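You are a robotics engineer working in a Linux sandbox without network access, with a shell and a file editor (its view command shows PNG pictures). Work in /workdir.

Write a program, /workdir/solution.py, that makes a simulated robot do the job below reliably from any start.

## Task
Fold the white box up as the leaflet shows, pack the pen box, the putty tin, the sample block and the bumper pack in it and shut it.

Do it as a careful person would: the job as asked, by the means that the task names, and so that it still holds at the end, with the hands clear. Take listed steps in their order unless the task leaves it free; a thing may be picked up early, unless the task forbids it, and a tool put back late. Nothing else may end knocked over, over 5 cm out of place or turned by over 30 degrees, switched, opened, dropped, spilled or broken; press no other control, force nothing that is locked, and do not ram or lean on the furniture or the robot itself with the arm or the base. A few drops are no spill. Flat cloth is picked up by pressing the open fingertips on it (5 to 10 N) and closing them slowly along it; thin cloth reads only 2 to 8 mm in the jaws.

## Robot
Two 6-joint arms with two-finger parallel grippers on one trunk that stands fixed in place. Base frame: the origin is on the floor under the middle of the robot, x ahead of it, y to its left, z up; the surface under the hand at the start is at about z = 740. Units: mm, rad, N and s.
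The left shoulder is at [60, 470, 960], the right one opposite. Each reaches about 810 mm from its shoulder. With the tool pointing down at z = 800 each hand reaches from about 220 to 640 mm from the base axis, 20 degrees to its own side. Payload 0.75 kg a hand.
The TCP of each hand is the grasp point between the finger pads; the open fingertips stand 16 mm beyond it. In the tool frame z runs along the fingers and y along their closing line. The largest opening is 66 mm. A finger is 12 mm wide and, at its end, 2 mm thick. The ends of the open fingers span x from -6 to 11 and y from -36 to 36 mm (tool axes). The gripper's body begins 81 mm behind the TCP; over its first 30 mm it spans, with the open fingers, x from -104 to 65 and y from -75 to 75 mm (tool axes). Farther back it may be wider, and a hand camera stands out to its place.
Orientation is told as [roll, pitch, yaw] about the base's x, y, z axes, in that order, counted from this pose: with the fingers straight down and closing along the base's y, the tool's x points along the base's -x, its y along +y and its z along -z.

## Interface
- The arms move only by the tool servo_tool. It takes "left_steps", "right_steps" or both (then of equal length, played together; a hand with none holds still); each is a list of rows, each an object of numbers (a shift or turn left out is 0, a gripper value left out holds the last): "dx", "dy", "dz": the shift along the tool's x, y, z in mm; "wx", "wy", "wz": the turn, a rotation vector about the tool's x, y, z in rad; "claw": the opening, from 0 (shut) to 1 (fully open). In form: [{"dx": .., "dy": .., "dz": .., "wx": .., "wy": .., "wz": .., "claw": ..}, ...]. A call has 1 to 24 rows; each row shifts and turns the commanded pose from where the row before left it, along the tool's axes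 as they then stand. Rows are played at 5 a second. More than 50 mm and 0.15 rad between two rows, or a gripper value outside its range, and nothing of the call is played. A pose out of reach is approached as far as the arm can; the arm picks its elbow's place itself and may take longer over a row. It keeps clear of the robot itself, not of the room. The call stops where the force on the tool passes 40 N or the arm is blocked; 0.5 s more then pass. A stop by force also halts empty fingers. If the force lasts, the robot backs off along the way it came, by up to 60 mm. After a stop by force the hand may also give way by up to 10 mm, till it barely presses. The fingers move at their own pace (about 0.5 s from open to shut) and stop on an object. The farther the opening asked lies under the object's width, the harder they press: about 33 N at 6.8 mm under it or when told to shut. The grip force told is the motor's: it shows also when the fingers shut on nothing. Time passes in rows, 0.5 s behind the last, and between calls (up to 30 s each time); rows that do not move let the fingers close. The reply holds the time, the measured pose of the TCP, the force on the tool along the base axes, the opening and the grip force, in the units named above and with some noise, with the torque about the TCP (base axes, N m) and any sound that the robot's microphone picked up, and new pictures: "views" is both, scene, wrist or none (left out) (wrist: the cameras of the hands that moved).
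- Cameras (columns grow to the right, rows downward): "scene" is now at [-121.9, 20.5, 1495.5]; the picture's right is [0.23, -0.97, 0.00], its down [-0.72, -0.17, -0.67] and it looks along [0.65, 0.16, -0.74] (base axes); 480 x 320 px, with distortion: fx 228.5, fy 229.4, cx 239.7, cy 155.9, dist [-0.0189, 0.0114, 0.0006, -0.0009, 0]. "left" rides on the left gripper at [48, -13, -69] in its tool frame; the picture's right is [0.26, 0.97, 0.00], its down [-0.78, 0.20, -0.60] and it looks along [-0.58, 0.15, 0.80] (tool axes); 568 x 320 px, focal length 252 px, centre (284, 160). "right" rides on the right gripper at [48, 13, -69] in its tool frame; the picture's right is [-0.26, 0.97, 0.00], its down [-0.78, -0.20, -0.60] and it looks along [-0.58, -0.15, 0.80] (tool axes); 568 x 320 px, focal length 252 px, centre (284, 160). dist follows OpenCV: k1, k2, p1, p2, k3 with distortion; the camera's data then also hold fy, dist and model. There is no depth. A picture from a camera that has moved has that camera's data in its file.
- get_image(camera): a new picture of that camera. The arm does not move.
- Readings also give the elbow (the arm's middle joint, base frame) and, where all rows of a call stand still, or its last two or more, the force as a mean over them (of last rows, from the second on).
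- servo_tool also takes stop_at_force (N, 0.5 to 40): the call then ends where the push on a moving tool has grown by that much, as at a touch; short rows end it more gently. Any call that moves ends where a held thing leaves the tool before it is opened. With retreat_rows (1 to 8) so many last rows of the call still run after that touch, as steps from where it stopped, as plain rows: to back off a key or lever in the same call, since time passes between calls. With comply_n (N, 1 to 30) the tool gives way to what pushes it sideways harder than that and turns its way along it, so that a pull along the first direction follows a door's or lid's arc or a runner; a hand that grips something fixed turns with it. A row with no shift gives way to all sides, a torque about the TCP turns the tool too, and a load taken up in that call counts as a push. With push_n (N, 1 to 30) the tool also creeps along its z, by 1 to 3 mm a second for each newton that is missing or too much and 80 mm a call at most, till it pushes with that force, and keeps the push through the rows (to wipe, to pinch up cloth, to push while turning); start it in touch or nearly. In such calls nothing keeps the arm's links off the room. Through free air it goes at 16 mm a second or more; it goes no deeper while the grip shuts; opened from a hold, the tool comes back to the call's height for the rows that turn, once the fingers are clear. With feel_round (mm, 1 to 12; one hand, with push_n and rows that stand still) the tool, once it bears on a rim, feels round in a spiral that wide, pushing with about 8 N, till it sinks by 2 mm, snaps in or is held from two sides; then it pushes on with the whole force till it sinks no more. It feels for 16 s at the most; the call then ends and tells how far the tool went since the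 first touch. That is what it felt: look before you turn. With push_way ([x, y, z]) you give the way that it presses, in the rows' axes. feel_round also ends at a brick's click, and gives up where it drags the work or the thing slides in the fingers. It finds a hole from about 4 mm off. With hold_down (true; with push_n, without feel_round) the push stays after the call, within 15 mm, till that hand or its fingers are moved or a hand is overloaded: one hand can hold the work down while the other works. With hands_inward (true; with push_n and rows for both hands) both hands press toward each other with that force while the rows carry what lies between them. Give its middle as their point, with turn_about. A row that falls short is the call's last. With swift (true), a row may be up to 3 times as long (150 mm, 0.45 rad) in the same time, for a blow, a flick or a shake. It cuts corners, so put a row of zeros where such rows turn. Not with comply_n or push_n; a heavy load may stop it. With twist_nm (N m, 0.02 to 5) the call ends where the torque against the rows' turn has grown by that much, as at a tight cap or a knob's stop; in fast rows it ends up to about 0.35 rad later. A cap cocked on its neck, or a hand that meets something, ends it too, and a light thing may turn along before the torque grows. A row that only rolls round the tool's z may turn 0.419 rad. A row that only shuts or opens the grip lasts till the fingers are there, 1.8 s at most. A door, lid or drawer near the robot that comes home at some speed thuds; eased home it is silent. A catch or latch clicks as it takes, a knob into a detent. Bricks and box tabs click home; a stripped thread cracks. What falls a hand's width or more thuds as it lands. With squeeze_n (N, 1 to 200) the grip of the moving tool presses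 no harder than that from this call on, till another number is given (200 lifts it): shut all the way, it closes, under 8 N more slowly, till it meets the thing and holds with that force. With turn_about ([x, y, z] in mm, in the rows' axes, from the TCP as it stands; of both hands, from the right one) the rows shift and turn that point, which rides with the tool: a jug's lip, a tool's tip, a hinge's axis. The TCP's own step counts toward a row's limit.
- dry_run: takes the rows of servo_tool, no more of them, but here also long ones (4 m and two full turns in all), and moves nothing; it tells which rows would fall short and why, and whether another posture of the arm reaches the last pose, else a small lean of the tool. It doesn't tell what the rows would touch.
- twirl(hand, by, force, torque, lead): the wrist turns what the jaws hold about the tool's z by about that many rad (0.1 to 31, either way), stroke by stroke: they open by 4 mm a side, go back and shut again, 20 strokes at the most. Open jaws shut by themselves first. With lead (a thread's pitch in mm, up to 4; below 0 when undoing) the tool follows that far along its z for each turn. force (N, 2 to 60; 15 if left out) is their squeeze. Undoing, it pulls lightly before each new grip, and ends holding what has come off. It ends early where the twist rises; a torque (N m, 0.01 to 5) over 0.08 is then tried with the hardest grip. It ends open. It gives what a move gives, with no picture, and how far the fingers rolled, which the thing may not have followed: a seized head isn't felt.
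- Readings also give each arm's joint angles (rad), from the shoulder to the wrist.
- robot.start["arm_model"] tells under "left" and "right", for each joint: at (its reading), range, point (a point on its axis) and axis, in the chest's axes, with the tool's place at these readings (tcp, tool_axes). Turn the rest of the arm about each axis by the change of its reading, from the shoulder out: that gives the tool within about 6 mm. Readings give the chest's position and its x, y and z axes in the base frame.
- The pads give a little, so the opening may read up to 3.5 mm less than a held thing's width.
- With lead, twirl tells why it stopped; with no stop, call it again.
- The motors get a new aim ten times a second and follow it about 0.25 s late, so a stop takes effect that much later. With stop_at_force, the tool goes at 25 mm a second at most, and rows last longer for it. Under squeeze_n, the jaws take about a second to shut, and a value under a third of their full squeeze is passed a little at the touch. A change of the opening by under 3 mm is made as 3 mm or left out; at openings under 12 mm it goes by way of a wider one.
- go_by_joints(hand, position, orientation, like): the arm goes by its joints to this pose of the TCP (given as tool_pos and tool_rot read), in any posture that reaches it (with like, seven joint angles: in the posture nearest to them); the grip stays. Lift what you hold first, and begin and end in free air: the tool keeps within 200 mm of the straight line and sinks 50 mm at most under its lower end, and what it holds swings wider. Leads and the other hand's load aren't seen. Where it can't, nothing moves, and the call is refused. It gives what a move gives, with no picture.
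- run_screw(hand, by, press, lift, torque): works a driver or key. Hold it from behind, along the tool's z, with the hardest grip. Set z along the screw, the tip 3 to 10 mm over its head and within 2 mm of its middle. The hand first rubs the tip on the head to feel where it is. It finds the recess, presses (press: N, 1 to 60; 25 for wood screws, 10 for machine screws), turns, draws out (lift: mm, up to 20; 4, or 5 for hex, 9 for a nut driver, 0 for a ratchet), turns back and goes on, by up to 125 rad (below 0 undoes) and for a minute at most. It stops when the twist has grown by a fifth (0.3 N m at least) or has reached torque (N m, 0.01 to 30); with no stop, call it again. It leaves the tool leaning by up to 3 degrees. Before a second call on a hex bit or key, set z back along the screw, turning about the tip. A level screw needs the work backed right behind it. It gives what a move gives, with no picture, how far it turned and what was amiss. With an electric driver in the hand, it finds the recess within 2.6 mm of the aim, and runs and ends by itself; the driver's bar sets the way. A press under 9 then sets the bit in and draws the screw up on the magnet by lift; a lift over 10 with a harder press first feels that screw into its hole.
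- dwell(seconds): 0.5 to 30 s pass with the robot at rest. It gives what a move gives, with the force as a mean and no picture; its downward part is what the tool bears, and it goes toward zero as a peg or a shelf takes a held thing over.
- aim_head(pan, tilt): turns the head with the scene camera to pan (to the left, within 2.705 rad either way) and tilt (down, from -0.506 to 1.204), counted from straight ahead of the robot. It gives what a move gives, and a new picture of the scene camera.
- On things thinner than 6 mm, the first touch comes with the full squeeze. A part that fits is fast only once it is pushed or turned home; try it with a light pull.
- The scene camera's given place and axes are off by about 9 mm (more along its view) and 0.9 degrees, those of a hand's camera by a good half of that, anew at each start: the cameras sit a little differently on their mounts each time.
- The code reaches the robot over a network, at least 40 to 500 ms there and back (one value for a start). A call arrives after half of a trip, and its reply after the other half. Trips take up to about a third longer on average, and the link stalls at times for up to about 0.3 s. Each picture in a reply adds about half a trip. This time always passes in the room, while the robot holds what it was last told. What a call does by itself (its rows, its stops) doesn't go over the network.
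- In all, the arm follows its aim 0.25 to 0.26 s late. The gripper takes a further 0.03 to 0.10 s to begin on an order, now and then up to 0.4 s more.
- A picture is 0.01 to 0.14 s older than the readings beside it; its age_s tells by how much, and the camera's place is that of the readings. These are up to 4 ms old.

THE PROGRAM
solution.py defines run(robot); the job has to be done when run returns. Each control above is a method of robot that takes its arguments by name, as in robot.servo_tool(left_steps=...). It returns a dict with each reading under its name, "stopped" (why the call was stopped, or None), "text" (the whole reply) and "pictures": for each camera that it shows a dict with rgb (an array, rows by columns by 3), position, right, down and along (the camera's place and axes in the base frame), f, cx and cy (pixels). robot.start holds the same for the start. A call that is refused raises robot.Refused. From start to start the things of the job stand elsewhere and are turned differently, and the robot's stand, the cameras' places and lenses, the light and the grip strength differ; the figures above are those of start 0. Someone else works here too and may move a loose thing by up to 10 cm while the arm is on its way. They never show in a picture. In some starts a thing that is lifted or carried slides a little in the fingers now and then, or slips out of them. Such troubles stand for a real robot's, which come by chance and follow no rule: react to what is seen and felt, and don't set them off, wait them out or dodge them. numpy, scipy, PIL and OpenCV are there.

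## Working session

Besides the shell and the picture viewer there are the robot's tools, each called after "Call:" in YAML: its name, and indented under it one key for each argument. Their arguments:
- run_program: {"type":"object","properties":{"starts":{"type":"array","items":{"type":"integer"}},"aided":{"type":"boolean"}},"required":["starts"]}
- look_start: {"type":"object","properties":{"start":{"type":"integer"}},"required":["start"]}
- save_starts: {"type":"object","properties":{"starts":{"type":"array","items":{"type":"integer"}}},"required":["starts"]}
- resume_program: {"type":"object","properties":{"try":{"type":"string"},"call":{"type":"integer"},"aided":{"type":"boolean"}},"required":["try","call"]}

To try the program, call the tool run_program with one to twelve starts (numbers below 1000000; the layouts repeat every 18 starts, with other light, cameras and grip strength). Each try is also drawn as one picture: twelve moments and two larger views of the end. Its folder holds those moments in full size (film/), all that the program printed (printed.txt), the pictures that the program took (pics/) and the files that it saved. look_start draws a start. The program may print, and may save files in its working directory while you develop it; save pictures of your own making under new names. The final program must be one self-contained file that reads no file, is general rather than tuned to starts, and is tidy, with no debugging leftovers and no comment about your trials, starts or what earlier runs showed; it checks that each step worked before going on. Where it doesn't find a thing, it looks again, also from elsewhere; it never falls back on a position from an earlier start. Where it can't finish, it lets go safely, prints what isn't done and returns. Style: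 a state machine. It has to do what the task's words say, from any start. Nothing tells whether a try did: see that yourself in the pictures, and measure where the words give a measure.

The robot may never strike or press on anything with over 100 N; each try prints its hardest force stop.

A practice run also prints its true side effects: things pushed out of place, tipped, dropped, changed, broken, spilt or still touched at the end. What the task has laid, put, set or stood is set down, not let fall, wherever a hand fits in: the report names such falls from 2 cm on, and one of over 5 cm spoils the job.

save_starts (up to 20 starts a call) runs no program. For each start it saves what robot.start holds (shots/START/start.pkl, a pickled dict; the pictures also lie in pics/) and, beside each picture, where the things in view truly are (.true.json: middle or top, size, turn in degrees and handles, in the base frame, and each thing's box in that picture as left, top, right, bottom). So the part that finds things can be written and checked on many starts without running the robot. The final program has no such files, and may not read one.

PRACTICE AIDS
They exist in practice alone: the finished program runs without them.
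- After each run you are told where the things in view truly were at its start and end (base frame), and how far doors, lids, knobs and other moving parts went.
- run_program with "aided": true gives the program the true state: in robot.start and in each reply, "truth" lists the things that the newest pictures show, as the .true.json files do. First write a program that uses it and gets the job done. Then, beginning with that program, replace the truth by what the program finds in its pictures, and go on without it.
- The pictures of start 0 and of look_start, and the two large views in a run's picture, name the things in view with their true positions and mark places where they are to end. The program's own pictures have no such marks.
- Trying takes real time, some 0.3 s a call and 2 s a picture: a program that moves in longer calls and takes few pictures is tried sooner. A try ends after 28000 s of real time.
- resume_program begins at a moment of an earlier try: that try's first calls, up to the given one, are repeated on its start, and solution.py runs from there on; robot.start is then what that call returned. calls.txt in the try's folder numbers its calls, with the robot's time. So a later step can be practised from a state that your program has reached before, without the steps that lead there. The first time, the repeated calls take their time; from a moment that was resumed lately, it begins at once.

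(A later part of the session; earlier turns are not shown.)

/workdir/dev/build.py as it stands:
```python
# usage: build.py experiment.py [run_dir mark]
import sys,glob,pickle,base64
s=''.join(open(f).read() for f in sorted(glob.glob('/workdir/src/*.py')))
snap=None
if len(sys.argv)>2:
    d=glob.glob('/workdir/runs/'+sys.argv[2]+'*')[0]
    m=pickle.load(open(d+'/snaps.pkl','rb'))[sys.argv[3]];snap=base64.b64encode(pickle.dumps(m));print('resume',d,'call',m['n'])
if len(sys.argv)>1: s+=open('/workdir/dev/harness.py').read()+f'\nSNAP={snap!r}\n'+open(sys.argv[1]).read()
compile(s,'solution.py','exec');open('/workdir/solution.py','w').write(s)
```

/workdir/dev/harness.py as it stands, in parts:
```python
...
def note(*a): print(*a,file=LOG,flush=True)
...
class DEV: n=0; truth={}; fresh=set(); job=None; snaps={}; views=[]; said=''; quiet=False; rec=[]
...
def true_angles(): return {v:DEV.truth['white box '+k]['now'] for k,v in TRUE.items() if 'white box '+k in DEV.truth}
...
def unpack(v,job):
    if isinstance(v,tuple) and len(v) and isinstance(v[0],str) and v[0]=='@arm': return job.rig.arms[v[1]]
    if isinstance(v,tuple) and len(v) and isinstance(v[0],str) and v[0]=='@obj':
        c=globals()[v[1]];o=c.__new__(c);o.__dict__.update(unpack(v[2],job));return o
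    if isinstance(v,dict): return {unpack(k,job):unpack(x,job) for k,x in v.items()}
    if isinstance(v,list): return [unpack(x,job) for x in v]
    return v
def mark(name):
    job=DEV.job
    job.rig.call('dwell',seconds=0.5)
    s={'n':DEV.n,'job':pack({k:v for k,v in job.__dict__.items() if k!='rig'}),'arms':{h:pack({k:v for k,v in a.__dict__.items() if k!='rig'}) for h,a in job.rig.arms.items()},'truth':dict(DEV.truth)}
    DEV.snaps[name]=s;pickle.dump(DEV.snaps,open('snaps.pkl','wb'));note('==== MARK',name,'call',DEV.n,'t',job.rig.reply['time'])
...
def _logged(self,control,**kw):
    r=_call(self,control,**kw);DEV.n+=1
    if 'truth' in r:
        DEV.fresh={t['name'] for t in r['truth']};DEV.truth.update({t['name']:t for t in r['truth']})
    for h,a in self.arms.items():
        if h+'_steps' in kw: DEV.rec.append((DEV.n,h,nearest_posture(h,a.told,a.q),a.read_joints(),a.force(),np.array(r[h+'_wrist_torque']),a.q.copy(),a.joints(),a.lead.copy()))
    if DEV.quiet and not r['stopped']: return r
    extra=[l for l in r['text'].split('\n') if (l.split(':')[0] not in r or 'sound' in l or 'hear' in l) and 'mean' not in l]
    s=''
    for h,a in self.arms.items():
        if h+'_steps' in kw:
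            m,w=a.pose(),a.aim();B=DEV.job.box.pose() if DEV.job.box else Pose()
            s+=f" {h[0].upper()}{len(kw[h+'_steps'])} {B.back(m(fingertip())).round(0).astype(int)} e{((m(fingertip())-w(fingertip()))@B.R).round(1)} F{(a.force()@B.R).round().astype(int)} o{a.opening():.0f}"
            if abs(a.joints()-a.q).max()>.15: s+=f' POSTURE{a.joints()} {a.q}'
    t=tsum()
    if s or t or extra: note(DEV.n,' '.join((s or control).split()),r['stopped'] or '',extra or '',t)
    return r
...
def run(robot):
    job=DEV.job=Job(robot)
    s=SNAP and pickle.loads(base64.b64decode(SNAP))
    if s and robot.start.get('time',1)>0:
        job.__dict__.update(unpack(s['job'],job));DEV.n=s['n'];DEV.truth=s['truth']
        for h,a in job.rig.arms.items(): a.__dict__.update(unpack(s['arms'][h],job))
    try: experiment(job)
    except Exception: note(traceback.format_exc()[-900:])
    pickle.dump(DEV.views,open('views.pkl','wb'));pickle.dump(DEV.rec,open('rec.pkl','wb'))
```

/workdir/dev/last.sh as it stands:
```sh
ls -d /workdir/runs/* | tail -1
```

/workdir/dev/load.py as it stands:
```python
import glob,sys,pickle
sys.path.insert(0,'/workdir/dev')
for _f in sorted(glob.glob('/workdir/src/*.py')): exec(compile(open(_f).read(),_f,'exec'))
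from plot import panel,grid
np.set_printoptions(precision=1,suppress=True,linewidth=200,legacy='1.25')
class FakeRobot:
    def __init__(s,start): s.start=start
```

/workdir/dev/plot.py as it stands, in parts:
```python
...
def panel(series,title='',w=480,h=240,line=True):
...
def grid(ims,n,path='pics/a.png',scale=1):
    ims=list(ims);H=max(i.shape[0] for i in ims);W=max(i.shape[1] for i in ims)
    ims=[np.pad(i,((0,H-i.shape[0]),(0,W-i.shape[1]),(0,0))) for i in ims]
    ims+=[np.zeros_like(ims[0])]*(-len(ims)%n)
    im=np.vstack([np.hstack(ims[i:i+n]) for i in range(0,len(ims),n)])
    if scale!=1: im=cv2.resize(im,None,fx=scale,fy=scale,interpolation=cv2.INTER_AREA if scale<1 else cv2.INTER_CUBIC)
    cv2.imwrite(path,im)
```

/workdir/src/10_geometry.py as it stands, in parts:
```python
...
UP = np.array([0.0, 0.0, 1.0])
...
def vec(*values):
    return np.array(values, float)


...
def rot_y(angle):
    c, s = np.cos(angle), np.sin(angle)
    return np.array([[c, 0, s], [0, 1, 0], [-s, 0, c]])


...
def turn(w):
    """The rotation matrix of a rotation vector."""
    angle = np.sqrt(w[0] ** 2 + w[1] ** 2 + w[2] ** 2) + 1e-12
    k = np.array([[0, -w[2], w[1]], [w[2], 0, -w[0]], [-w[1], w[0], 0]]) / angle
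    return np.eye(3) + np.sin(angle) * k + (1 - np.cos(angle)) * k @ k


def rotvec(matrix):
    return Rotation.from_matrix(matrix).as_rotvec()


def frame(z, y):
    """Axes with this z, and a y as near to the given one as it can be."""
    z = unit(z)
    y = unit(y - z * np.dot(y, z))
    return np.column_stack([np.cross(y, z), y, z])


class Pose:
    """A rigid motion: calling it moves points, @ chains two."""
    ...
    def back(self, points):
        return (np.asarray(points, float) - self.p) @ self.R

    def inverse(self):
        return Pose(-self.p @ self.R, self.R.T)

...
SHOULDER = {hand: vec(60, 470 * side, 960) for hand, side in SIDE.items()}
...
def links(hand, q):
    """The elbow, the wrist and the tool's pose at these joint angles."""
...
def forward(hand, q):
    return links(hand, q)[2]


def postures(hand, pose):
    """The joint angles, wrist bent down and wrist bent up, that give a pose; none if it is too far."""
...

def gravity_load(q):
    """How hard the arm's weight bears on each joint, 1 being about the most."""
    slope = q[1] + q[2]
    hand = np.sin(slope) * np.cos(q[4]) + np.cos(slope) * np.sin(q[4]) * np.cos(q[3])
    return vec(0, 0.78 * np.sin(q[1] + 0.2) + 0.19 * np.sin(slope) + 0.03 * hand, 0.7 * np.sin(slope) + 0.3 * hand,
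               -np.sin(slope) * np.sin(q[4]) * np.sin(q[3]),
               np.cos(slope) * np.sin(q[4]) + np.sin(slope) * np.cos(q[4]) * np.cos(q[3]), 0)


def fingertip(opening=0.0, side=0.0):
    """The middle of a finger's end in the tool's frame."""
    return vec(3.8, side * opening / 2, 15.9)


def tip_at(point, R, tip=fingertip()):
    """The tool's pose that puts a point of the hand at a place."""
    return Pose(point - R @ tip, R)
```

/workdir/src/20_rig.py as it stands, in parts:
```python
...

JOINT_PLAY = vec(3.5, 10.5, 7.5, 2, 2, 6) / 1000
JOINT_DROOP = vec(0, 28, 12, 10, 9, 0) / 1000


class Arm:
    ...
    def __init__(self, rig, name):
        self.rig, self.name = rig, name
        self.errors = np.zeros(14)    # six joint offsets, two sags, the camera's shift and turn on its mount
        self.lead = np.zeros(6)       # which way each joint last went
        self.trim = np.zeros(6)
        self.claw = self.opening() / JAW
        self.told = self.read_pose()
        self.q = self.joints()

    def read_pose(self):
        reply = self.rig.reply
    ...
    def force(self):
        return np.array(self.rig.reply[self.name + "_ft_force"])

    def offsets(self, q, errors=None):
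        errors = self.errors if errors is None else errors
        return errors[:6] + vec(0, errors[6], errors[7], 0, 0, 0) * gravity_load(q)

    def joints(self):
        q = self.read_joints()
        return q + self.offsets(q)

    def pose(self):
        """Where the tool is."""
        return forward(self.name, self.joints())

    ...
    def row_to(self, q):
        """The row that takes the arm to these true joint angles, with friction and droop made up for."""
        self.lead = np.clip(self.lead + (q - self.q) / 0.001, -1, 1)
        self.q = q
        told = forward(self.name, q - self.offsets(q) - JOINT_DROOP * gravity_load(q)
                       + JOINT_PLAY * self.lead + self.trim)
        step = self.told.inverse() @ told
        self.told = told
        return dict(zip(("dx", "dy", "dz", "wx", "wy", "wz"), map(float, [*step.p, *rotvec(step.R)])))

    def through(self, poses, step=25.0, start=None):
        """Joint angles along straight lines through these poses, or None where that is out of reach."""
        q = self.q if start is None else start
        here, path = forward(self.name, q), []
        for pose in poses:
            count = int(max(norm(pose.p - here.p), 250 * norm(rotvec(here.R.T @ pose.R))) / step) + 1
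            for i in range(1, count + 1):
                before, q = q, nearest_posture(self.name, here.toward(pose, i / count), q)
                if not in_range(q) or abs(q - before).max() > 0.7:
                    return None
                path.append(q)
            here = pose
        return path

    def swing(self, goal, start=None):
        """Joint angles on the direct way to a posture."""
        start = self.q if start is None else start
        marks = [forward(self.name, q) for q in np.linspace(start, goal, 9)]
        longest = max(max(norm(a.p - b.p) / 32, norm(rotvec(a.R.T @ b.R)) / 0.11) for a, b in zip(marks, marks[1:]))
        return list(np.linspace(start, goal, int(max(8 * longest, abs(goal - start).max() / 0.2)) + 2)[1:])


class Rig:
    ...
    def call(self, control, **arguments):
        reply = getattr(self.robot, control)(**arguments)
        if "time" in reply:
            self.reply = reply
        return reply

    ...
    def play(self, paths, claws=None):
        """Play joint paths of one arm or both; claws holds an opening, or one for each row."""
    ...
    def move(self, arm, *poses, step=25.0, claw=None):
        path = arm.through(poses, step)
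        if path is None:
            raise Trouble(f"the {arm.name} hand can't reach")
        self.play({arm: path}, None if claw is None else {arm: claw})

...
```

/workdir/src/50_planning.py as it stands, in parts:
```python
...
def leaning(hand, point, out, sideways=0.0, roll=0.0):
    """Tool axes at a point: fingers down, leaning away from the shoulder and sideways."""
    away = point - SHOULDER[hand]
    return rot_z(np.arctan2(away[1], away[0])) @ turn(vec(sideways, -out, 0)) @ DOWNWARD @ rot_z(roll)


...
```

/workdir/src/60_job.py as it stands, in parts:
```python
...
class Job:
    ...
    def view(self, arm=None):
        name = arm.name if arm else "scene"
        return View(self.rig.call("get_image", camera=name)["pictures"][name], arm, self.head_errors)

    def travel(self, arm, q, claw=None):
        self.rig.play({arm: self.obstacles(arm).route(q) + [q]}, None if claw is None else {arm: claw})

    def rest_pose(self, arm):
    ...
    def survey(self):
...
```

Call:
run_program:
  starts: [3,13,14]
  aided: true

```text
start 3: the program ran to its end; ended at 267 s after 163 calls; force stops 0; side effects: none; picture: runs/012_start3/film.png
truly, at the start (base frame, mm): white box middle [463.0, -21.0, 741.0], turned 3.0 degrees; pen box middle [423.0, 545.0, 750.0], turned 126.0 degrees; white box inside top [463.0, -20.0, 743.0], turned 3.0 degrees; putty tin middle [298.0, 387.0, 750.0], turned 30.0 degrees; sample block middle [692.0, -318.0, 749.0], turned 151.0 degrees; bumper pack middle [443.0, -331.0, 750.0], turned -142.0 degrees; white box left front ear middle [354.0, -150.0, 741.0], turned to -0.0 degrees (shut 90.0, open 0.0); white box left side middle [347.0, -28.0, 741.0], turned to 0.0 degrees (shut 90.0, open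 0.0); white box front wall middle [470.0, -142.0, 741.0], turned to -0.0 degrees (shut 90.0, open 0.0); white box wall top middle [471.0, -170.0, 741.0], turned to -0.0 degrees (shut 90.0, open 0.0); white box inner wall middle [473.0, -198.0, 741.0], turned to 0.0 degrees (shut 90.0, open 0.0); white box left lid wing middle [343.0, 213.0, 741.0], turned to 0.0 degrees (shut 90.0, open 0.0); white box left back ear middle [340.0, 93.0, 741.0], turned to 0.0 degrees (shut 90.0, open 0.0); white box lid middle [449.0, 216.0, 741.0], turned to 0.0 degrees (shut 90.0, open 0.0); white box back wall middle [456.0, 100.0, 741.0], turned to -0.0 degrees (shut 90.0, open 0.0); white box right front ear middle [586.0, -137.0, 741.0], turned to -0.0 degrees (shut 90.0, open 0.0)
truly, at the end (base frame, mm): white box middle [463.0, -21.0, 741.0], turned 3.0 degrees; pen box middle [423.0, 545.0, 750.0], turned 126.0 degrees; white box inside top [463.0, -20.0, 743.0], turned 3.0 degrees; putty tin middle [298.0, 387.0, 750.0], turned 30.0 degrees; sample block middle [692.0, -318.0, 749.0], turned 151.0 degrees; bumper pack middle [443.0, -331.0, 750.0], turned -142.0 degrees; white box left front ear middle [354.0, -150.0, 741.0], turned to -0.0 degrees (shut 90.0, open 0.0); white box left lid wing middle [343.0, 213.0, 741.0], turned to 0.0 degrees (shut 90.0, open 0.0); white box lid middle [449.0, 216.0, 741.0], turned to 0.0 degrees (shut 90.0, open 0.0); white box lid flap middle [443.0, 327.0, 741.0], turned to 0.0 degrees (shut 90.0, open 0.0); white box inner wall middle [473.0, -198.0, 741.0], turned to 0.0 degrees (shut 90.0, open 0.0); white box wall top middle [471.0, -170.0, 741.0], turned to -0.0 degrees (shut 90.0, open 0.0); white box front wall middle [470.0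, -142.0, 741.0], turned to -0.0 degrees (shut 90.0, open 0.0); white box right lid wing middle [555.0, 225.0, 741.0], turned to 0.0 degrees (shut 90.0, open 0.0); white box back wall middle [456.0, 100.0, 741.0], turned to -0.0 degrees (shut 90.0, open 0.0); white box left back ear middle [340.0, 93.0, 741.0], turned to 0.0 degrees (shut 90.0, open 0.0)
truly, parts that move: white box left front ear turns from 90 (shut) to 0 (open) degrees: -0 at the start, -0 to -0 on the way, -0 at the end; white box left side turns from 90 (shut) to 0 (open) degrees: 0 at the start, 0 to 0 on the way, 0 at the end; white box front wall turns from 90 (shut) to 0 (open) degrees: -0 at the start, -0 to -0 on the way, -0 at the end; white box wall top turns from 90 (shut) to 0 (open) degrees: -0 at the start, -0 to -0 on the way, -0 at the end; white box inner wall turns from 90 (shut) to 0 (open) degrees: 0 at the start, 0 to 0 on the way, 0 at the end; white box left lid wing turns from 90 (shut) to 0 (open) degrees: 0 at the start, 0 to 0 on the way, 0 at the end; white box left back ear turns from 90 (shut) to 0 (open) degrees: 0 at the start, 0 to 0 on the way, 0 at the end; white box lid turns from 90 (shut) to 0 (open) degrees: 0 at the start, 0 to 0 on the way, 0 at the end

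start 13: the program ran to its end; ended at 263 s after 162 calls; force stops 0; side effects: none; picture: runs/012_start13/film.png
truly, at the start (base frame, mm): white box middle [512.0, -27.0, 741.0], turned 0.0 degrees; pen box middle [464.0, 468.0, 750.0], turned 90.0 degrees; white box inside top [512.0, -25.0, 743.0], turned 0.0 degrees; putty tin middle [306.0, 292.0, 750.0], turned -92.0 degrees; sample block middle [514.0, -333.0, 749.0], turned 109.0 degrees; bumper pack middle [314.0, -377.0, 750.0], turned 151.0 degrees; white box left front ear middle [395.0, -149.0, 741.0], turned to -0.0 degrees (shut 90.0, open 0.0); white box left side middle [396.0, -27.0, 741.0], turned to 0.0 degrees (shut 90.0, open 0.0); white box left back ear middle [396.0, 94.0, 741.0], turned to 0.0 degrees (shut 90.0, open 0.0); white box front wall middle [511.0, -148.0, 741.0], turned to -0.0 degrees (shut 90.0, open 0.0); white box wall top middle [511.0, -176.0, 741.0], turned to -0.0 degrees (shut 90.0, open 0.0); white box inner wall middle [511.0, -204.0, 741.0], turned to 0.0 degrees (shut 90.0, open 0.0); white box left lid wing middle [406.0, 214.0, 741.0], turned to 0.0 degrees (shut 90.0, open 0.0); white box back wall middle [512.0, 94.0, 741.0], turned to -0.0 degrees (shut 90.0, open 0.0); white box lid middle [512.0, 210.0, 741.0], turned to 0.0 degrees (shut 90.0, open 0.0); white box right front ear middle [627.0, -150.0, 741.0], turned to -0.0 degrees (shut 90.0, open 0.0)
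truly, at the end (base frame, mm): white box middle [512.0, -27.0, 741.0], turned 0.0 degrees; white box inside top [512.0, -25.0, 743.0], turned 0.0 degrees; putty tin middle [306.0, 292.0, 750.0], turned -92.0 degrees; sample block middle [514.0, -333.0, 749.0], turned 109.0 degrees; bumper pack middle [314.0, -377.0, 750.0], turned 151.0 degrees; white box left lid wing middle [406.0, 214.0, 741.0], turned to 0.0 degrees (shut 90.0, open 0.0); white box inner wall middle [511.0, -204.0, 741.0], turned to 0.0 degrees (shut 90.0, open 0.0); white box left back ear middle [396.0, 94.0, 741.0], turned to 0.0 degrees (shut 90.0, open 0.0); white box wall top middle [511.0, -176.0, 741.0], turned to -0.0 degrees (shut 90.0, open 0.0); white box front wall middle [511.0, -148.0, 741.0], turned to -0.0 degrees (shut 90.0, open 0.0); white box right front ear middle [627.0, -150.0, 741.0], turned to -0.0 degrees (shut 90.0, open 0.0); white box lid middle [512.0, 210.0, 741.0], turned to 0.0 degrees (shut 90.0, open 0.0); white box back wall middle [512.0, 94.0, 741.0], turned to -0.0 degrees (shut 90.0, open 0.0); white box lid flap middle [512.0, 322.0, 741.0], turned to 0.0 degrees (shut 90.0, open 0.0); white box left front ear middle [395.0, -149.0, 741.0], turned to -0.0 degrees (shut 90.0, open 0.0); white box left side middle [396.0, -27.0, 741.0], turned to 0.0 degrees (shut 90.0, open 0.0)
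truly, parts that move: white box left front ear turns from 90 (shut) to 0 (open) degrees: -0 at the start, -0 to -0 on the way, -0 at the end; white box left side turns from 90 (shut) to 0 (open) degrees: 0 at the start, 0 to 0 on the way, 0 at the end; white box left back ear turns from 90 (shut) to 0 (open) degrees: 0 at the start, 0 to 0 on the way, 0 at the end; white box front wall turns from 90 (shut) to 0 (open) degrees: -0 at the start, -0 to -0 on the way, -0 at the end; white box wall top turns from 90 (shut) to 0 (open) degrees: -0 at the start, -0 to -0 on the way, -0 at the end; white box inner wall turns from 90 (shut) to 0 (open) degrees: 0 at the start, 0 to 0 on the way, 0 at the end; white box left lid wing turns from 90 (shut) to 0 (open) degrees: 0 at the start, 0 to 0 on the way, 0 at the end; white box back wall turns from 90 (shut) to 0 (open) degrees: -0 at the start, -0 to -0 on the way, -0 at the end

start 14: the program ran to its end; ended at 239 s after 165 calls; force stops 0; side effects: none; picture: runs/012_start14/film.png
truly, at the start (base frame, mm): white box middle [494.0, -23.0, 741.0], turned 13.0 degrees; pen box middle [544.0, 324.0, 750.0], turned 145.0 degrees; white box inside top [493.0, -22.0, 743.0], turned 13.0 degrees; putty tin middle [687.0, 378.0, 750.0], turned -138.0 degrees; sample block middle [516.0, -341.0, 749.0], turned -173.0 degrees; bumper pack middle [354.0, -279.0, 750.0], turned -123.0 degrees; white box left front ear middle [408.0, -169.0, 741.0], turned to -0.0 degrees (shut 90.0, open 0.0); white box left back ear middle [354.0, 68.0, 741.0], turned to 0.0 degrees (shut 90.0, open 0.0); white box left lid wing middle [336.0, 187.0, 741.0], turned to 0.0 degrees (shut 90.0, open 0.0);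 white box wall top middle [527.0, -169.0, 741.0], turned to -0.0 degrees (shut 90.0, open 0.0); white box inner wall middle [534.0, -195.0, 741.0], turned to 0.0 degrees (shut 90.0, open 0.0); white box front wall middle [521.0, -141.0, 741.0], turned to -0.0 degrees (shut 90.0, open 0.0); white box left side middle [381.0, -49.0, 741.0], turned to 0.0 degrees (shut 90.0, open 0.0); white box back wall middle [467.0, 95.0, 741.0], turned to -0.0 degrees (shut 90.0, open 0.0); white box lid middle [441.0, 208.0, 741.0], turned to 0.0 degrees (shut 90.0, open 0.0); white box lid flap middle [415.0, 317.0, 741.0], turned to 0.0 degrees (shut 90.0, open 0.0)
truly, at the end (base frame, mm): white box middle [494.0, -23.0, 741.0], turned 13.0 degrees; pen box middle [544.0, 324.0, 750.0], turned 145.0 degrees; white box inside top [493.0, -22.0, 743.0], turned 13.0 degrees; putty tin middle [687.0, 378.0, 750.0], turned -138.0 degrees; sample block middle [516.0, -341.0, 749.0], turned -173.0 degrees; bumper pack middle [354.0, -279.0, 750.0], turned -123.0 degrees; white box wall top middle [527.0, -169.0, 741.0], turned to -0.0 degrees (shut 90.0, open 0.0); white box inner wall middle [534.0, -195.0, 741.0], turned to 0.0 degrees (shut 90.0, open 0.0); white box front wall middle [521.0, -141.0, 741.0], turned to -0.0 degrees (shut 90.0, open 0.0); white box lid middle [441.0, 208.0, 741.0], turned to 0.0 degrees (shut 90.0, open 0.0); white box left front ear middle [408.0, -169.0, 741.0], turned to -0.0 degrees (shut 90.0, open 0.0); white box left lid wing middle [336.0, 187.0, 741.0], turned to 0.0 degrees (shut 90.0, open 0.0); white box back wall middle [467.0, 95.0, 741.0], turned to -0.0 degrees (shut 90.0, open 0.0); white box left back ear middle [354.0, 68.0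, 741.0], turned to 0.0 degrees (shut 90.0, open 0.0); white box right front ear middle [634.0, -117.0, 741.0], turned to -0.0 degrees (shut 90.0, open 0.0); white box right lid wing middle [543.0, 235.0, 741.0], turned to 0.0 degrees (shut 90.0, open 0.0)
truly, parts that move: white box left front ear turns from 90 (shut) to 0 (open) degrees: -0 at the start, -0 to -0 on the way, -0 at the end; white box left back ear turns from 90 (shut) to 0 (open) degrees: 0 at the start, 0 to 0 on the way, 0 at the end; white box left lid wing turns from 90 (shut) to 0 (open) degrees: 0 at the start, 0 to 0 on the way, 0 at the end; white box wall top turns from 90 (shut) to 0 (open) degrees: -0 at the start, -0 to -0 on the way, -0 at the end; white box inner wall turns from 90 (shut) to 0 (open) degrees: 0 at the start, 0 to 0 on the way, 0 at the end; white box front wall turns from 90 (shut) to 0 (open) degrees: -0 at the start, -0 to -0 on the way, -0 at the end; white box left side turns from 90 (shut) to 0 (open) degrees: 0 at the start, 0 to 0 on the way, 0 at the end; white box back wall turns from 90 (shut) to 0 (open) degrees: -0 at the start, -0 to -0 on the way, -0 at the end
```

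```bash
cd /workdir; cat > dev/fitk.py <<'E'
from load import *
def jac(h,q):
    P=forward(h,q);J=np.zeros((6,6))
    for i in range(6):
        Q=forward(h,q+1e-5*np.eye(6)[i]);J[:3,i]=(Q.p-P.p)/1e-5/1000;J[3:,i]=rotvec(Q.R@P.R.T)/1e-5
    return J
def energy(h,q):
    e,w,t=links(h,q);s=SHOULDER[h]
    up=(rot_y(q[1])@vec(20.7,0,226.5))[2]
    return 9.81e-3*(0.793*up+0.322*(e+(w-e)*.352)[2]+.415*(e+(w-e)*.838)[2]+.115*t([0,0,-153])[2]+.42*t([-34,0,-105])[2]+.173*t([0,0,-60])[2])
def grav(h,q): return np.array([-(energy(h,q+1e-5*np.eye(6)[i])-energy(h,q))/1e-5 for i in range(6)])
if __name__=='__main__':
  ims=[];ims2=[]
  recs=[pickle.load(open(f+'/rec.pkl','rb')) for f in sorted(glob.glob('/workdir/runs/012*'))]
  for j in range(6):
    S=[];S2=[]
    for rec in recs:
      for h in('left','right'):
        X=[];Y=[];Z=[];L=[]
        for n,hh,qc,q,F,T,qa,qt,lead in rec:
            if hh==h: X.append(grav(h,q)[j] if j else q[0]);Y.append(1000*(q-qc)[j]);Z.append((jac(h,q).T@np.r_[F,T])[j]);L.append(lead[j])
        X,Y,L,Z=map(np.array,(X,Y,L,Z))
        A=np.c_[X,L,L*abs(X),np.ones(len(X))];c=np.linalg.lstsq(A,Y,rcond=None)[0];c2=np.linalg.lstsq(A,Z,rcond=None)[0]
        print(j,h[0],c.round(2).tolist(),'rms',(A@c-Y).std().round(2),'| torque',c2.round(2).tolist(),(A@c2-Z).std().round(2))
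        S.append((X,Y));S2.append((X,Z))
    ims.append(panel(S,f'j{j}',line=False));ims2.append(panel(S2,f'T j{j}',line=False))
  grid(ims+ims2,3)
E
python3 dev/fitk.py
```

```text
0 l [-1.19, -5.02, 0.96, -0.21] rms 1.74 | torque [0.06, 0.0, -0.03, -0.03] 0.33
0 r [-0.25, -4.39, 0.59, 2.25] rms 2.1 | torque [-0.29, -0.05, 0.1, 0.13] 0.33
0 l [2.33, -6.8, 1.7, -0.79] rms 2.44 | torque [0.08, -0.12, -0.06, -0.06] 0.31
0 r [3.51, -5.23, 1.76, -1.0] rms 2.1 | torque [0.08, -0.06, -0.09, 0.02] 0.3
0 l [-0.89, -3.79, -0.35, -0.28] rms 1.93 | torque [0.01, -0.03, -0.05, 0.04] 0.29
0 r [1.35, -4.44, 0.12, -1.67] rms 2.19 | torque [0.48, 0.03, -0.31, -0.23] 0.31
1 l [3.18, -4.87, -1.04, -1.01] rms 1.9 | torque [0.03, -0.28, -0.0, -0.06] 0.47
1 r [3.12, -4.19, -1.31, -1.93] rms 2.18 | torque [0.06, -0.27, 0.01, -0.16] 0.44
1 l [2.59, -2.75, -1.58, 0.63] rms 3.11 | torque [0.05, -0.11, -0.02, -0.09] 0.47
1 r [2.69, -4.15, -1.21, 1.62] rms 2.91 | torque [0.06, -0.24, -0.01, -0.15] 0.36
1 l [2.83, -5.55, -1.01, 1.24] rms 2.31 | torque [-0.0, 0.21, -0.08, 0.17] 0.48
1 r [2.35, -5.01, -1.08, 3.33] rms 2.27 | torque [0.0, -0.15, -0.02, 0.16] 0.49
2 l [-2.92, -7.3, -0.4, 14.25] rms 3.22 | torque [0.01, 0.24, -0.37, 0.06] 0.44
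2 r [0.48, -12.44, 1.26, 5.4] rms 3.44 | torque [-0.02, -0.45, -0.15, 0.1] 0.44
2 l [2.32, -13.99, 2.17, 4.7] rms 5.22 | torque [-0.15, -1.18, 0.11, 0.42] 0.45
2 r [0.83, -15.46, 3.53, 6.02] rms 4.16 | torque [-0.04, -0.46, -0.08, 0.19] 0.41
2 l [0.07, -9.24, 0.23, 8.53] rms 3.55 | torque [0.09, -1.23, 0.11, -0.28] 0.44
2 r [1.67, -6.98, -0.49, 5.35] rms 3.77 | torque [0.12, -0.26, -0.23, -0.37] 0.41
3 l [13.93, -2.45, -3.36, 0.8] rms 3.0 | torque [0.04, 0.01, -0.14, 0.01] 0.15
3 r [17.68, -3.16, 1.14, -1.09] rms 3.2 | torque [0.12, -0.04, 0.03, -0.02] 0.14
3 l [13.18, -2.21, -2.65, -1.07] rms 3.31 | torque [0.1, 0.02, -0.25, -0.01] 0.14
3 r [9.89, -2.63, -2.63, -0.84] rms 3.42 | torque [0.09, -0.03, 0.04, -0.0] 0.12
3 l [12.32, -0.98, -6.12, 0.07] rms 3.83 | torque [0.06, 0.0, -0.19, -0.0] 0.15
3 r [9.73, -2.01, -3.15, -0.97] rms 3.87 | torque [-0.03, 0.01, -0.18, 0.0] 0.13
4 l [13.45, -1.24, -3.26, 1.53] rms 3.32 | torque [0.18, 0.13, -0.81, 0.01] 0.61
4 r [15.78, -2.43, 3.57, 3.07] rms 3.73 | torque [0.39, 0.14, 0.17, -0.0] 0.61
4 l [11.44, -1.45, -1.69, -1.49] rms 3.87 | torque [-0.61, 0.12, 0.03, -0.07] 0.58
4 r [3.18, -1.88, 1.47, -0.35] rms 3.55 | torque [-0.19, 0.08, -0.41, 0.05] 0.52
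4 l [9.95, -1.9, 0.33, -0.68] rms 3.34 | torque [0.72, 0.07, -0.24, -0.13] 0.6
4 r [12.37, -2.35, 3.93, -1.98] rms 3.39 | torque [0.81, 0.21, -0.42, -0.18] 0.64
5 l [14.02, -5.47, -4.87, -1.8] rms 4.17 | torque [-0.11, -0.04, -0.08, -0.0] 0.03
5 r [19.62, -6.33, 27.7, 2.25] rms 4.18 | torque [-0.1, -0.03, -0.1, -0.0] 0.03
5 l [-3.41, -5.64, 25.14, 0.44] rms 4.48 | torque [-0.03, -0.03, 0.04, -0.0] 0.03
5 r [-21.46, -5.92, -3.24, 0.09] rms 4.57 | torque [-0.02, -0.04, 0.05, 0.0] 0.03
5 l [14.25, -4.98, 2.67, -2.41] rms 4.88 | torque [0.01, -0.05, 0.21, 0.0] 0.02
5 r [-47.21, -3.41, -53.29, -1.23] rms 5.03 | torque [-0.07, -0.04, 0.02, 0.0] 0.03
```

View /workdir/pics/a.png

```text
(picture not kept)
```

```bash
cd /workdir; cat > dev/fitk2.py <<'E'
from fitk import *
recs=[pickle.load(open(f+'/rec.pkl','rb')) for f in sorted(glob.glob('/workdir/runs/012*'))]
rows=[]
for i,rec in enumerate(recs):
  for h in ('left','right'):
    prev=None
    for n,hh,qc,q,F,T,qa,qt,lead in rec:
        if hh!=h: continue
        if prev is not None: rows.append((i*2+(h=='left'),h,q,1000*(q-qc),grav(h,q),lead,1000*(qa-prev[0]),prev[1],1000*(q-prev[2])))
        prev=(qa,lead,q)
D=np.array([r[3] for r in rows]);G=np.array([r[4] for r in rows]);L=np.array([r[5] for r in rows]);M=np.array([r[6] for r in rows]);P=np.array([r[7] for r in rows]);Q=np.array([r[2] for r in rows]);I=np.array([r[0] for r in rows])
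res=np.zeros_like(D);ims=[]
for j in range(6):
    A=np.c_[G[:,j],L[:,j],L[:,j]*abs(G[:,j])];c=np.linalg.lstsq(A,D[:,j],rcond=1e-3)[0];res[:,j]=D[:,j]-A@c
    print(j,c.round(2).tolist(),res[:,j].std().round(2),'auto',np.corrcoef(res[1:,j],res[:-1,j])[0,1].round(2),'bias',[res[I==k,j].mean().round(1) for k in range(6)],'fr',[(res[I==k,j]*L[I==k,j]).mean().round(1) for k in range(6)])
    ims.append(panel([(Q[I==k,j],res[I==k,j]) for k in (0,1)],f'j{j}',line=False))
print(np.corrcoef(res.T).round(1))
C=np.array([jac(r[1],r[2])[:3]@e for r,e in zip(rows,res)]);print('cart',C.std(0).round(2).tolist(),'diff',(np.diff(C,axis=0).std(0)/1.414).round(2).tolist())
big=abs(M).max(1)>60;print('big',C[big].std(0),(res*L)[big].mean(0),(res*L)[~big].mean(0))
for k in (0,1,2): ims.append(panel([C[I==k,a] for a in range(3)],f'cart{k}'))
grid(ims,3)
E
python3 dev/fitk2.py
```

```text
0 [0.0, -4.61, 0.0] 2.48 auto 0.48 bias [2.2, -0.8, 0.2, 0.3, -1.0, -0.6] fr [0.7, -0.0, 0.1, -1.2, 0.0, 0.5]
1 [2.9, -4.7, -1.16] 2.68 auto 0.55 bias [-0.6, 0.8, 0.4, -1.2, -0.1, 0.9] fr [-0.4, 0.7, 0.2, -0.4, 0.1, -0.2]
2 [2.86, -8.67, 0.3] 4.7 auto 0.63 bias [-1.6, -2.9, -0.3, 3.1, 1.8, 0.4] fr [-0.7, -0.6, 2.5, -0.0, -0.6, -0.7]
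3 [13.03, -2.2, -2.88] 3.6 auto 0.27 bias [-1.0, 0.8, -0.6, -1.1, -1.0, 0.1] fr [-0.4, -0.3, -0.3, -0.0, 0.3, 0.7]
4 [9.61, -2.02, 1.92] 4.02 auto 0.52 bias [3.0, 1.6, -0.5, -1.6, -1.8, -0.7] fr [-0.1, -0.1, 0.1, 0.1, -0.0, -0.1]
5 [4.33, -5.62, 12.09] 4.94 auto 0.42 bias [2.1, -1.9, 0.2, 0.5, -0.8, -2.5] fr [0.1, -0.4, -0.8, 0.4, 0.6, 0.1]
[[ 1.  -0.  -0.1 -0.4  0.2  0.6]
 [-0.   1.  -0.7 -0.   0.4 -0. ]
 [-0.1 -0.7  1.  -0.  -0.7 -0. ]
 [-0.4 -0.  -0.   1.   0.  -0.7]
 [ 0.2  0.4 -0.7  0.   1.   0. ]
 [ 0.6 -0.  -0.  -0.7  0.   1. ]]
cart [0.88, 0.9, 0.88] diff [0.64, 0.67, 0.62]
big [0.9 1.  0.9] [ 0.5  0.1  0.1 -0.4  0.6 -1.6] [-0.1 -0.  -0.   0.1 -0.1  0.3]
```

View /workdir/pics/a.png

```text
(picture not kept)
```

```bash
cd /workdir; python3 - <<'E'
import re
s=open('src/10_geometry.py').read()
a=s.index('def gravity_load'); b=s.index('def fingertip')
s=s[:a]+'''def gravity_load(q):
    """The torque of the arm's weight on each joint, in N m."""
    slope = q[1] + q[2]
    elbow = 3.44 * np.sin(slope) + 0.68 * (np.sin(slope) * np.cos(q[4]) + np.cos(slope) * np.sin(q[4]) * np.cos(q[3]))
    return vec(0, 6.1 * np.sin(q[1] + 0.166) + elbow, elbow, -0.68 * np.sin(slope) * np.sin(q[4]) * np.sin(q[3]),
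               0.68 * (np.cos(slope) * np.sin(q[4]) + np.sin(slope) * np.cos(q[4]) * np.cos(q[3])), 0)


def push_load(hand, q, force):
    """The torque on each joint that makes the fingertips push with a force."""
    tips = np.array([forward(hand, q + step)(fingertip()) for step in np.eye(7, 6) * 1e-4])
    return (tips[:6] - tips[6]) @ force * 10


'''+s[b:]
open('src/10_geometry.py','w').write(s)
s=open('src/20_rig.py').read()
s=s.replace('''JOINT_PLAY = vec(3.5, 10.5, 7.5, 2, 2, 6) / 1000
JOINT_DROOP = vec(0, 28, 12, 10, 9, 0) / 1000
''','''JOINT_PLAY = vec(4.6, 4.7, 7.8, 2.7, 1.8, 5.2) / 1000
PLAY_BY_LOAD = vec(0, 1.16, 0, 0, 0, 0) / 1000
JOINT_DROOP = vec(0, 2.9, 2.86, 13, 10, 0) / 1000
JOINT_STIFFNESS = vec(50, 330, 270, 65, 45, 10)
''')
s=s.replace("        self.trim = np.zeros(6)\n","        self.trim = np.zeros(6)\n        self.push = np.zeros(3)       # the force that the fingertips are to press with\n")
s=s.replace("        self.q = self.joints()\n\n    def read_pose","        self.q = self.drive = self.joints()\n\n    def read_pose")
s=s.replace("vec(0, errors[6], errors[7], 0, 0, 0) * gravity_load(q)","vec(0, errors[6] / 10, errors[7] / 4, 0, 0, 0) * gravity_load(q)")
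a=s.index("        self.lead = np.clip(self.lead + (q - self.q)"); b=s.index("    def through")
s=s[:a]+'''        load = gravity_load(q)
        drive = q + push_load(self.name, q, self.push) / JOINT_STIFFNESS if self.push.any() else q
        self.lead = np.clip(self.lead + (drive - self.drive) / 0.001, -1, 1)
        self.q, self.drive = q, drive
        step = self.told.inverse() @ forward(self.name, drive - self.offsets(q) - JOINT_DROOP * load + self.trim
                                             + (JOINT_PLAY + PLAY_BY_LOAD * abs(load)) * self.lead)
        shift, w = step.p.round(1), rotvec(step.R).round(3)
        self.told = self.told @ Pose(shift, turn(w))
        return dict(zip(("dx", "dy", "dz", "wx", "wy", "wz"), map(float, [*shift, *w])))

'''+s[b:]
open('src/20_rig.py','w').write(s)
s=open('src/60_job.py').read()
s=s.replace("    def travel(self, arm, q, claw=None):\n","    def travel(self, arm, q, claw=None):\n        arm.trim *= 0.3\n")
open('src/60_job.py','w').write(s)
s=open('dev/harness.py').read()
s=s.replace("a.__dict__.update(unpack(s['arms'][h],job))","a.drive=s['arms'][h]['q'];a.__dict__.update(unpack(s['arms'][h],job))")
s=s.replace("{B.back(m(fingertip())).round(0).astype(int)}","{B.back(m(DEV.tip.get(h,fingertip()))).round(1)}").replace("rec=[]","rec=[]; tip={}")
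open('dev/harness.py','w').write(s)
E
cat > dev/e.py <<'E'
def press(rig,arm,F):
    arm.push=np.array(F,float);rig.play({arm:[arm.q,arm.q]})
def experiment(job):
    DEV.quiet=True; job.survey(); DEV.quiet=False; mark('cal')
    rig,L,R=job.rig,job.left,job.right;B=job.box.pose()
    p=B([30,70,0]);Rl=leaning('left',p,0.1)
    job.travel(L,postures('left',tip_at(p+25*UP,Rl))[0],claw=0)
    rig.move(L,tip_at(p+1*UP,Rl),step=8)
    press(rig,L,-8*UP);press(rig,L,-16*UP);press(rig,L,-24*UP)
    job.view();mark('held')
    tip=DEV.tip['right']=fingertip(66,1)
    for t,down,inward in ((.1,3,6),(.35,3,6),(.9,4,9)):
        note('trial',t)
        Rr=B.R@frame(vec(np.sin(t),0,-np.cos(t)),vec(-1,0,0))
        rig.play({R:R.swing(postures('right',tip_at(B([-148,-40,25]),Rr,tip))[0])})
        rig.move(R,tip_at(B([-146,-40,-1]),Rr,tip),step=8)
        press(rig,R,-down*UP)
        R.push=B.R@vec(inward,0,-down);rig.move(R,tip_at(B([-141,-40,-1]),Rr,tip),step=2)
        R.push=B.R@vec(inward,0,0);rig.move(R,tip_at(B([-140,-40,9]),Rr,tip),step=3)
        job.view(R);job.view()
        if true_angles()['side-']>3: break
        R.push=np.zeros(3);rig.shift(R,20*UP)
    else: return
    R.push=B.R@vec(2,0,0)
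    for p in ((-130,12),(-120,18),(-110,22),(-100,25),(-90,25),(-80,25)):
        rig.move(R,tip_at(B([p[0],-40,p[1]]),Rr,tip),step=5);job.view()
    job.view(R);R.push=np.zeros(3)
    for i in range(4):
        rig.shift(R,B.R@[-15,0,0]);job.view()
    job.view(R)
    rig.call('dwell',seconds=10);job.view()
E
python3 dev/build.py dev/e.py
```

```text
(no output)
```

Call:
run_program:
  starts: [7]
  aided: true

```text
start 7: the program ran to its end; ended at 144 s after 72 calls; force stops 0; side effects: kit box is still touched; picture: runs/013_start7/film.png
truly, at the start (base frame, mm): white box middle [451.0, 83.0, 741.0], turned 4.0 degrees; pen box middle [373.0, 570.0, 750.0], turned -3.0 degrees; white box inside top [451.0, 85.0, 743.0], turned 4.0 degrees; putty tin middle [581.0, 472.0, 750.0], turned 105.0 degrees; sample block middle [383.0, -263.0, 749.0], turned 127.0 degrees; bumper pack middle [561.0, -231.0, 750.0], turned -160.0 degrees; white box left front ear middle [344.0, -47.0, 741.0], turned to -0.0 degrees (shut 90.0, open 0.0); white box left lid wing middle [329.0, 316.0, 741.0], turned to 0.0 degrees (shut 90.0, open 0.0); white box lid middle [435.0, 320.0, 741.0], turned to 0.0 degrees (shut 90.0, open 0.0); white box left back ear middle [327.0, 195.0, 741.0], turned to 0.0 degrees (shut 90.0, open 0.0); white box left side middle [335.0, 75.0, 741.0], turned to 0.0 degrees (shut 90.0, open 0.0); white box back wall middle [443.0, 204.0, 741.0], turned to -0.0 degrees (shut 90.0, open 0.0); white box lid flap middle [428.0, 431.0, 741.0], turned to 0.0 degrees (shut 90.0, open 0.0); white box wall top middle [461.0, -66.0, 741.0], turned to -0.0 degrees (shut 90.0, open 0.0); white box front wall middle [459.0,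 -38.0, 741.0], turned to -0.0 degrees (shut 90.0, open 0.0); white box inner wall middle [463.0, -93.0, 741.0], turned to 0.0 degrees (shut 90.0, open 0.0)
truly, at the end (base frame, mm): white box middle [453.0, 84.0, 741.0], turned 5.0 degrees; pen box middle [373.0, 570.0, 750.0], turned -3.0 degrees; white box inside top [453.0, 86.0, 743.0], turned 5.0 degrees; putty tin middle [581.0, 472.0, 750.0], turned 105.0 degrees; sample block middle [383.0, -263.0, 749.0], turned 127.0 degrees; bumper pack middle [561.0, -231.0, 750.0], turned -160.0 degrees; white box back wall middle [443.0, 205.0, 741.0], turned to 0.0 degrees (shut 90.0, open 0.0); white box left side middle [338.0, 74.0, 742.0], turned to 0.3 degrees (shut 90.0, open 0.0); white box front wall middle [464.0, -37.0, 742.0], turned to 0.0 degrees (shut 90.0, open 0.0); white box right back ear middle [558.0, 214.0, 742.0], turned to 0.0 degrees (shut 90.0, open 0.0); white box right side middle [569.0, 94.0, 742.0], turned to 0.0 degrees (shut 90.0, open 0.0); white box left front ear middle [349.0, -48.0, 742.0], turned to 0.0 degrees (shut 90.0, open 0.0); white box wall top middle [467.0, -65.0, 742.0], turned to -0.0 degrees (shut 90.0, open 0.0); white box inner wall middle [469.0, -92.0, 742.0], turned to -0.0 degrees (shut 90.0, open 0.0); white box left back ear middle [327.0, 194.0, 742.0], turned to 0.0 degrees (shut 90.0, open 0.0); white box lid middle [433.0, 320.0, 742.0], turned to -0.0 degrees (shut 90.0, open 0.0)
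truly, parts that move: white box left front ear turns from 90 (shut) to 0 (open) degrees: -0 at the start, -0 to -0 on the way, 0 at the end; white box left lid wing turns from 90 (shut) to 0 (open) degrees: 0 at the start, 0 to 0 on the way, 0 at the end; white box lid turns from 90 (shut) to 0 (open) degrees: 0 at the start, 0 to 0 on the way, -0 at the end; white box left back ear turns from 90 (shut) to 0 (open) degrees: 0 at the start, 0 to 0 on the way, 0 at the end; white box left side turns from 90 (shut) to 0 (open) degrees: 0 at the start, 0 to 5.5 on the way, 0.3 at the end; white box back wall turns from 90 (shut) to 0 (open) degrees: -0 at the start, -0 to -0 on the way, 0 at the end; white box lid flap turns from 90 (shut) to 0 (open) degrees: 0 at the start, 0 to 0 on the way, 0 at the end; white box wall top turns from 90 (shut) to 0 (open) degrees: -0 at the start, -0 to -0 on the way, -0 at the end
```

```bash
cd /workdir; cat $(dev/last.sh)/log.txt
```

```text
calibrated 0.4598432471016862 [450.8  79.1   0.1]
47 dwell   [451 83 741 y4 t0] 
==== MARK cal call 47 t 112.1
48 L18 [28.6 68.7 26.9] e[-1.4 -1.3 1.9] F[-5 3 0] o0   
49 L3 [28.7 68.7 1.9] e[-1.3 -1.3 0.9] F[0 0 4] o0   
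50 L2 [28.1 69.2 1.4] e[-1.9 -0.8 0.4] F[ 0 -2 11] o0   
51 L2 [28.3 69.4 1.4] e[-1.7 -0.6 0.4] F[ 1 -2 15] o0   
52 L2 [28.6 69.7 1.4] e[-1.4 -0.3 0.4] F[ 4 -2 22] o0   
==== MARK held call 54 t 122.8
trial 0.1
55 R24 [-133. -56.3 40.8] e[-2.4 1.8 -0.5] F[-4 -5 1] o66   
56 R1 [-150. -37.4 24.7] e[-2. 2.8 -0.4] F[-3 -5 1] o66   
57 R4 [-144.4 -39.5 0.8] e[1.6 0.7 1.9] F[-1 -5 2] o66   
58 R2 [-144.9 -40.4 -1.5] e[ 1.1 -0.3 -0.4] F[ 0 -1 4] o66   
59 R3 [-138.5 -44.4 -2. ] e[ 2.5 -4.6 -1.1] F[-13 -8 6] o66   [452 83 741 y4 t0] 
60 R4 [-137.4 -44.9 2.9] e[ 2.6 -5. -6.4] F[-8 0 -4] o66   [453 83 741 y5 t0] s-=5
61 get_image   [453 84 741 y5 t0] s-=5
62 get_image   [453 84 741 y5 t0] s-=6
63 R3 [-119.6 -45.1 13.8] e[10.4 -5.7 1.9] F[-4 -7 1] o66   [454 84 741 y5 t0] 
64 get_image   [453 84 741 y5 t0] 
65 R3 [-109.5 -45.3 19.5] e[10.5 -5.9 1.7] F[-4 -6 1] o66   
67 R3 [-98.5 -45.9 23.6] e[11.5 -6.5 1.8] F[-5 -7 1] o66   
69 R3 [-89.1 -46.7 26. ] e[10.9 -7.3 1.1] F[-5 -7 1] o66   
71 R2 [-78.9 -46.4 26.8] e[11.1 -7.1 2. ] F[-4 -7 1] o66   
Traceback (most recent call last):
  File "solution.py", line 855, in run
    try: experiment(job)
         ~~~~~~~~~~^^^^^
  File "solution.py", line 885, in experiment
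    rig.move(R,tip_at(B([p[0],-40,p[1]]),Rr,tip),step=5);job.view()
    ~~~~~~~~^^^^^^^^^^^^^^^^^^^^^^^^^^^^^^^^^^^^^^^^^^^^
  File "solution.py", line 288, in move
    raise Trouble(f"the {arm.name} hand can't reach")
<run_path>.Trouble: the right hand can't reach
```

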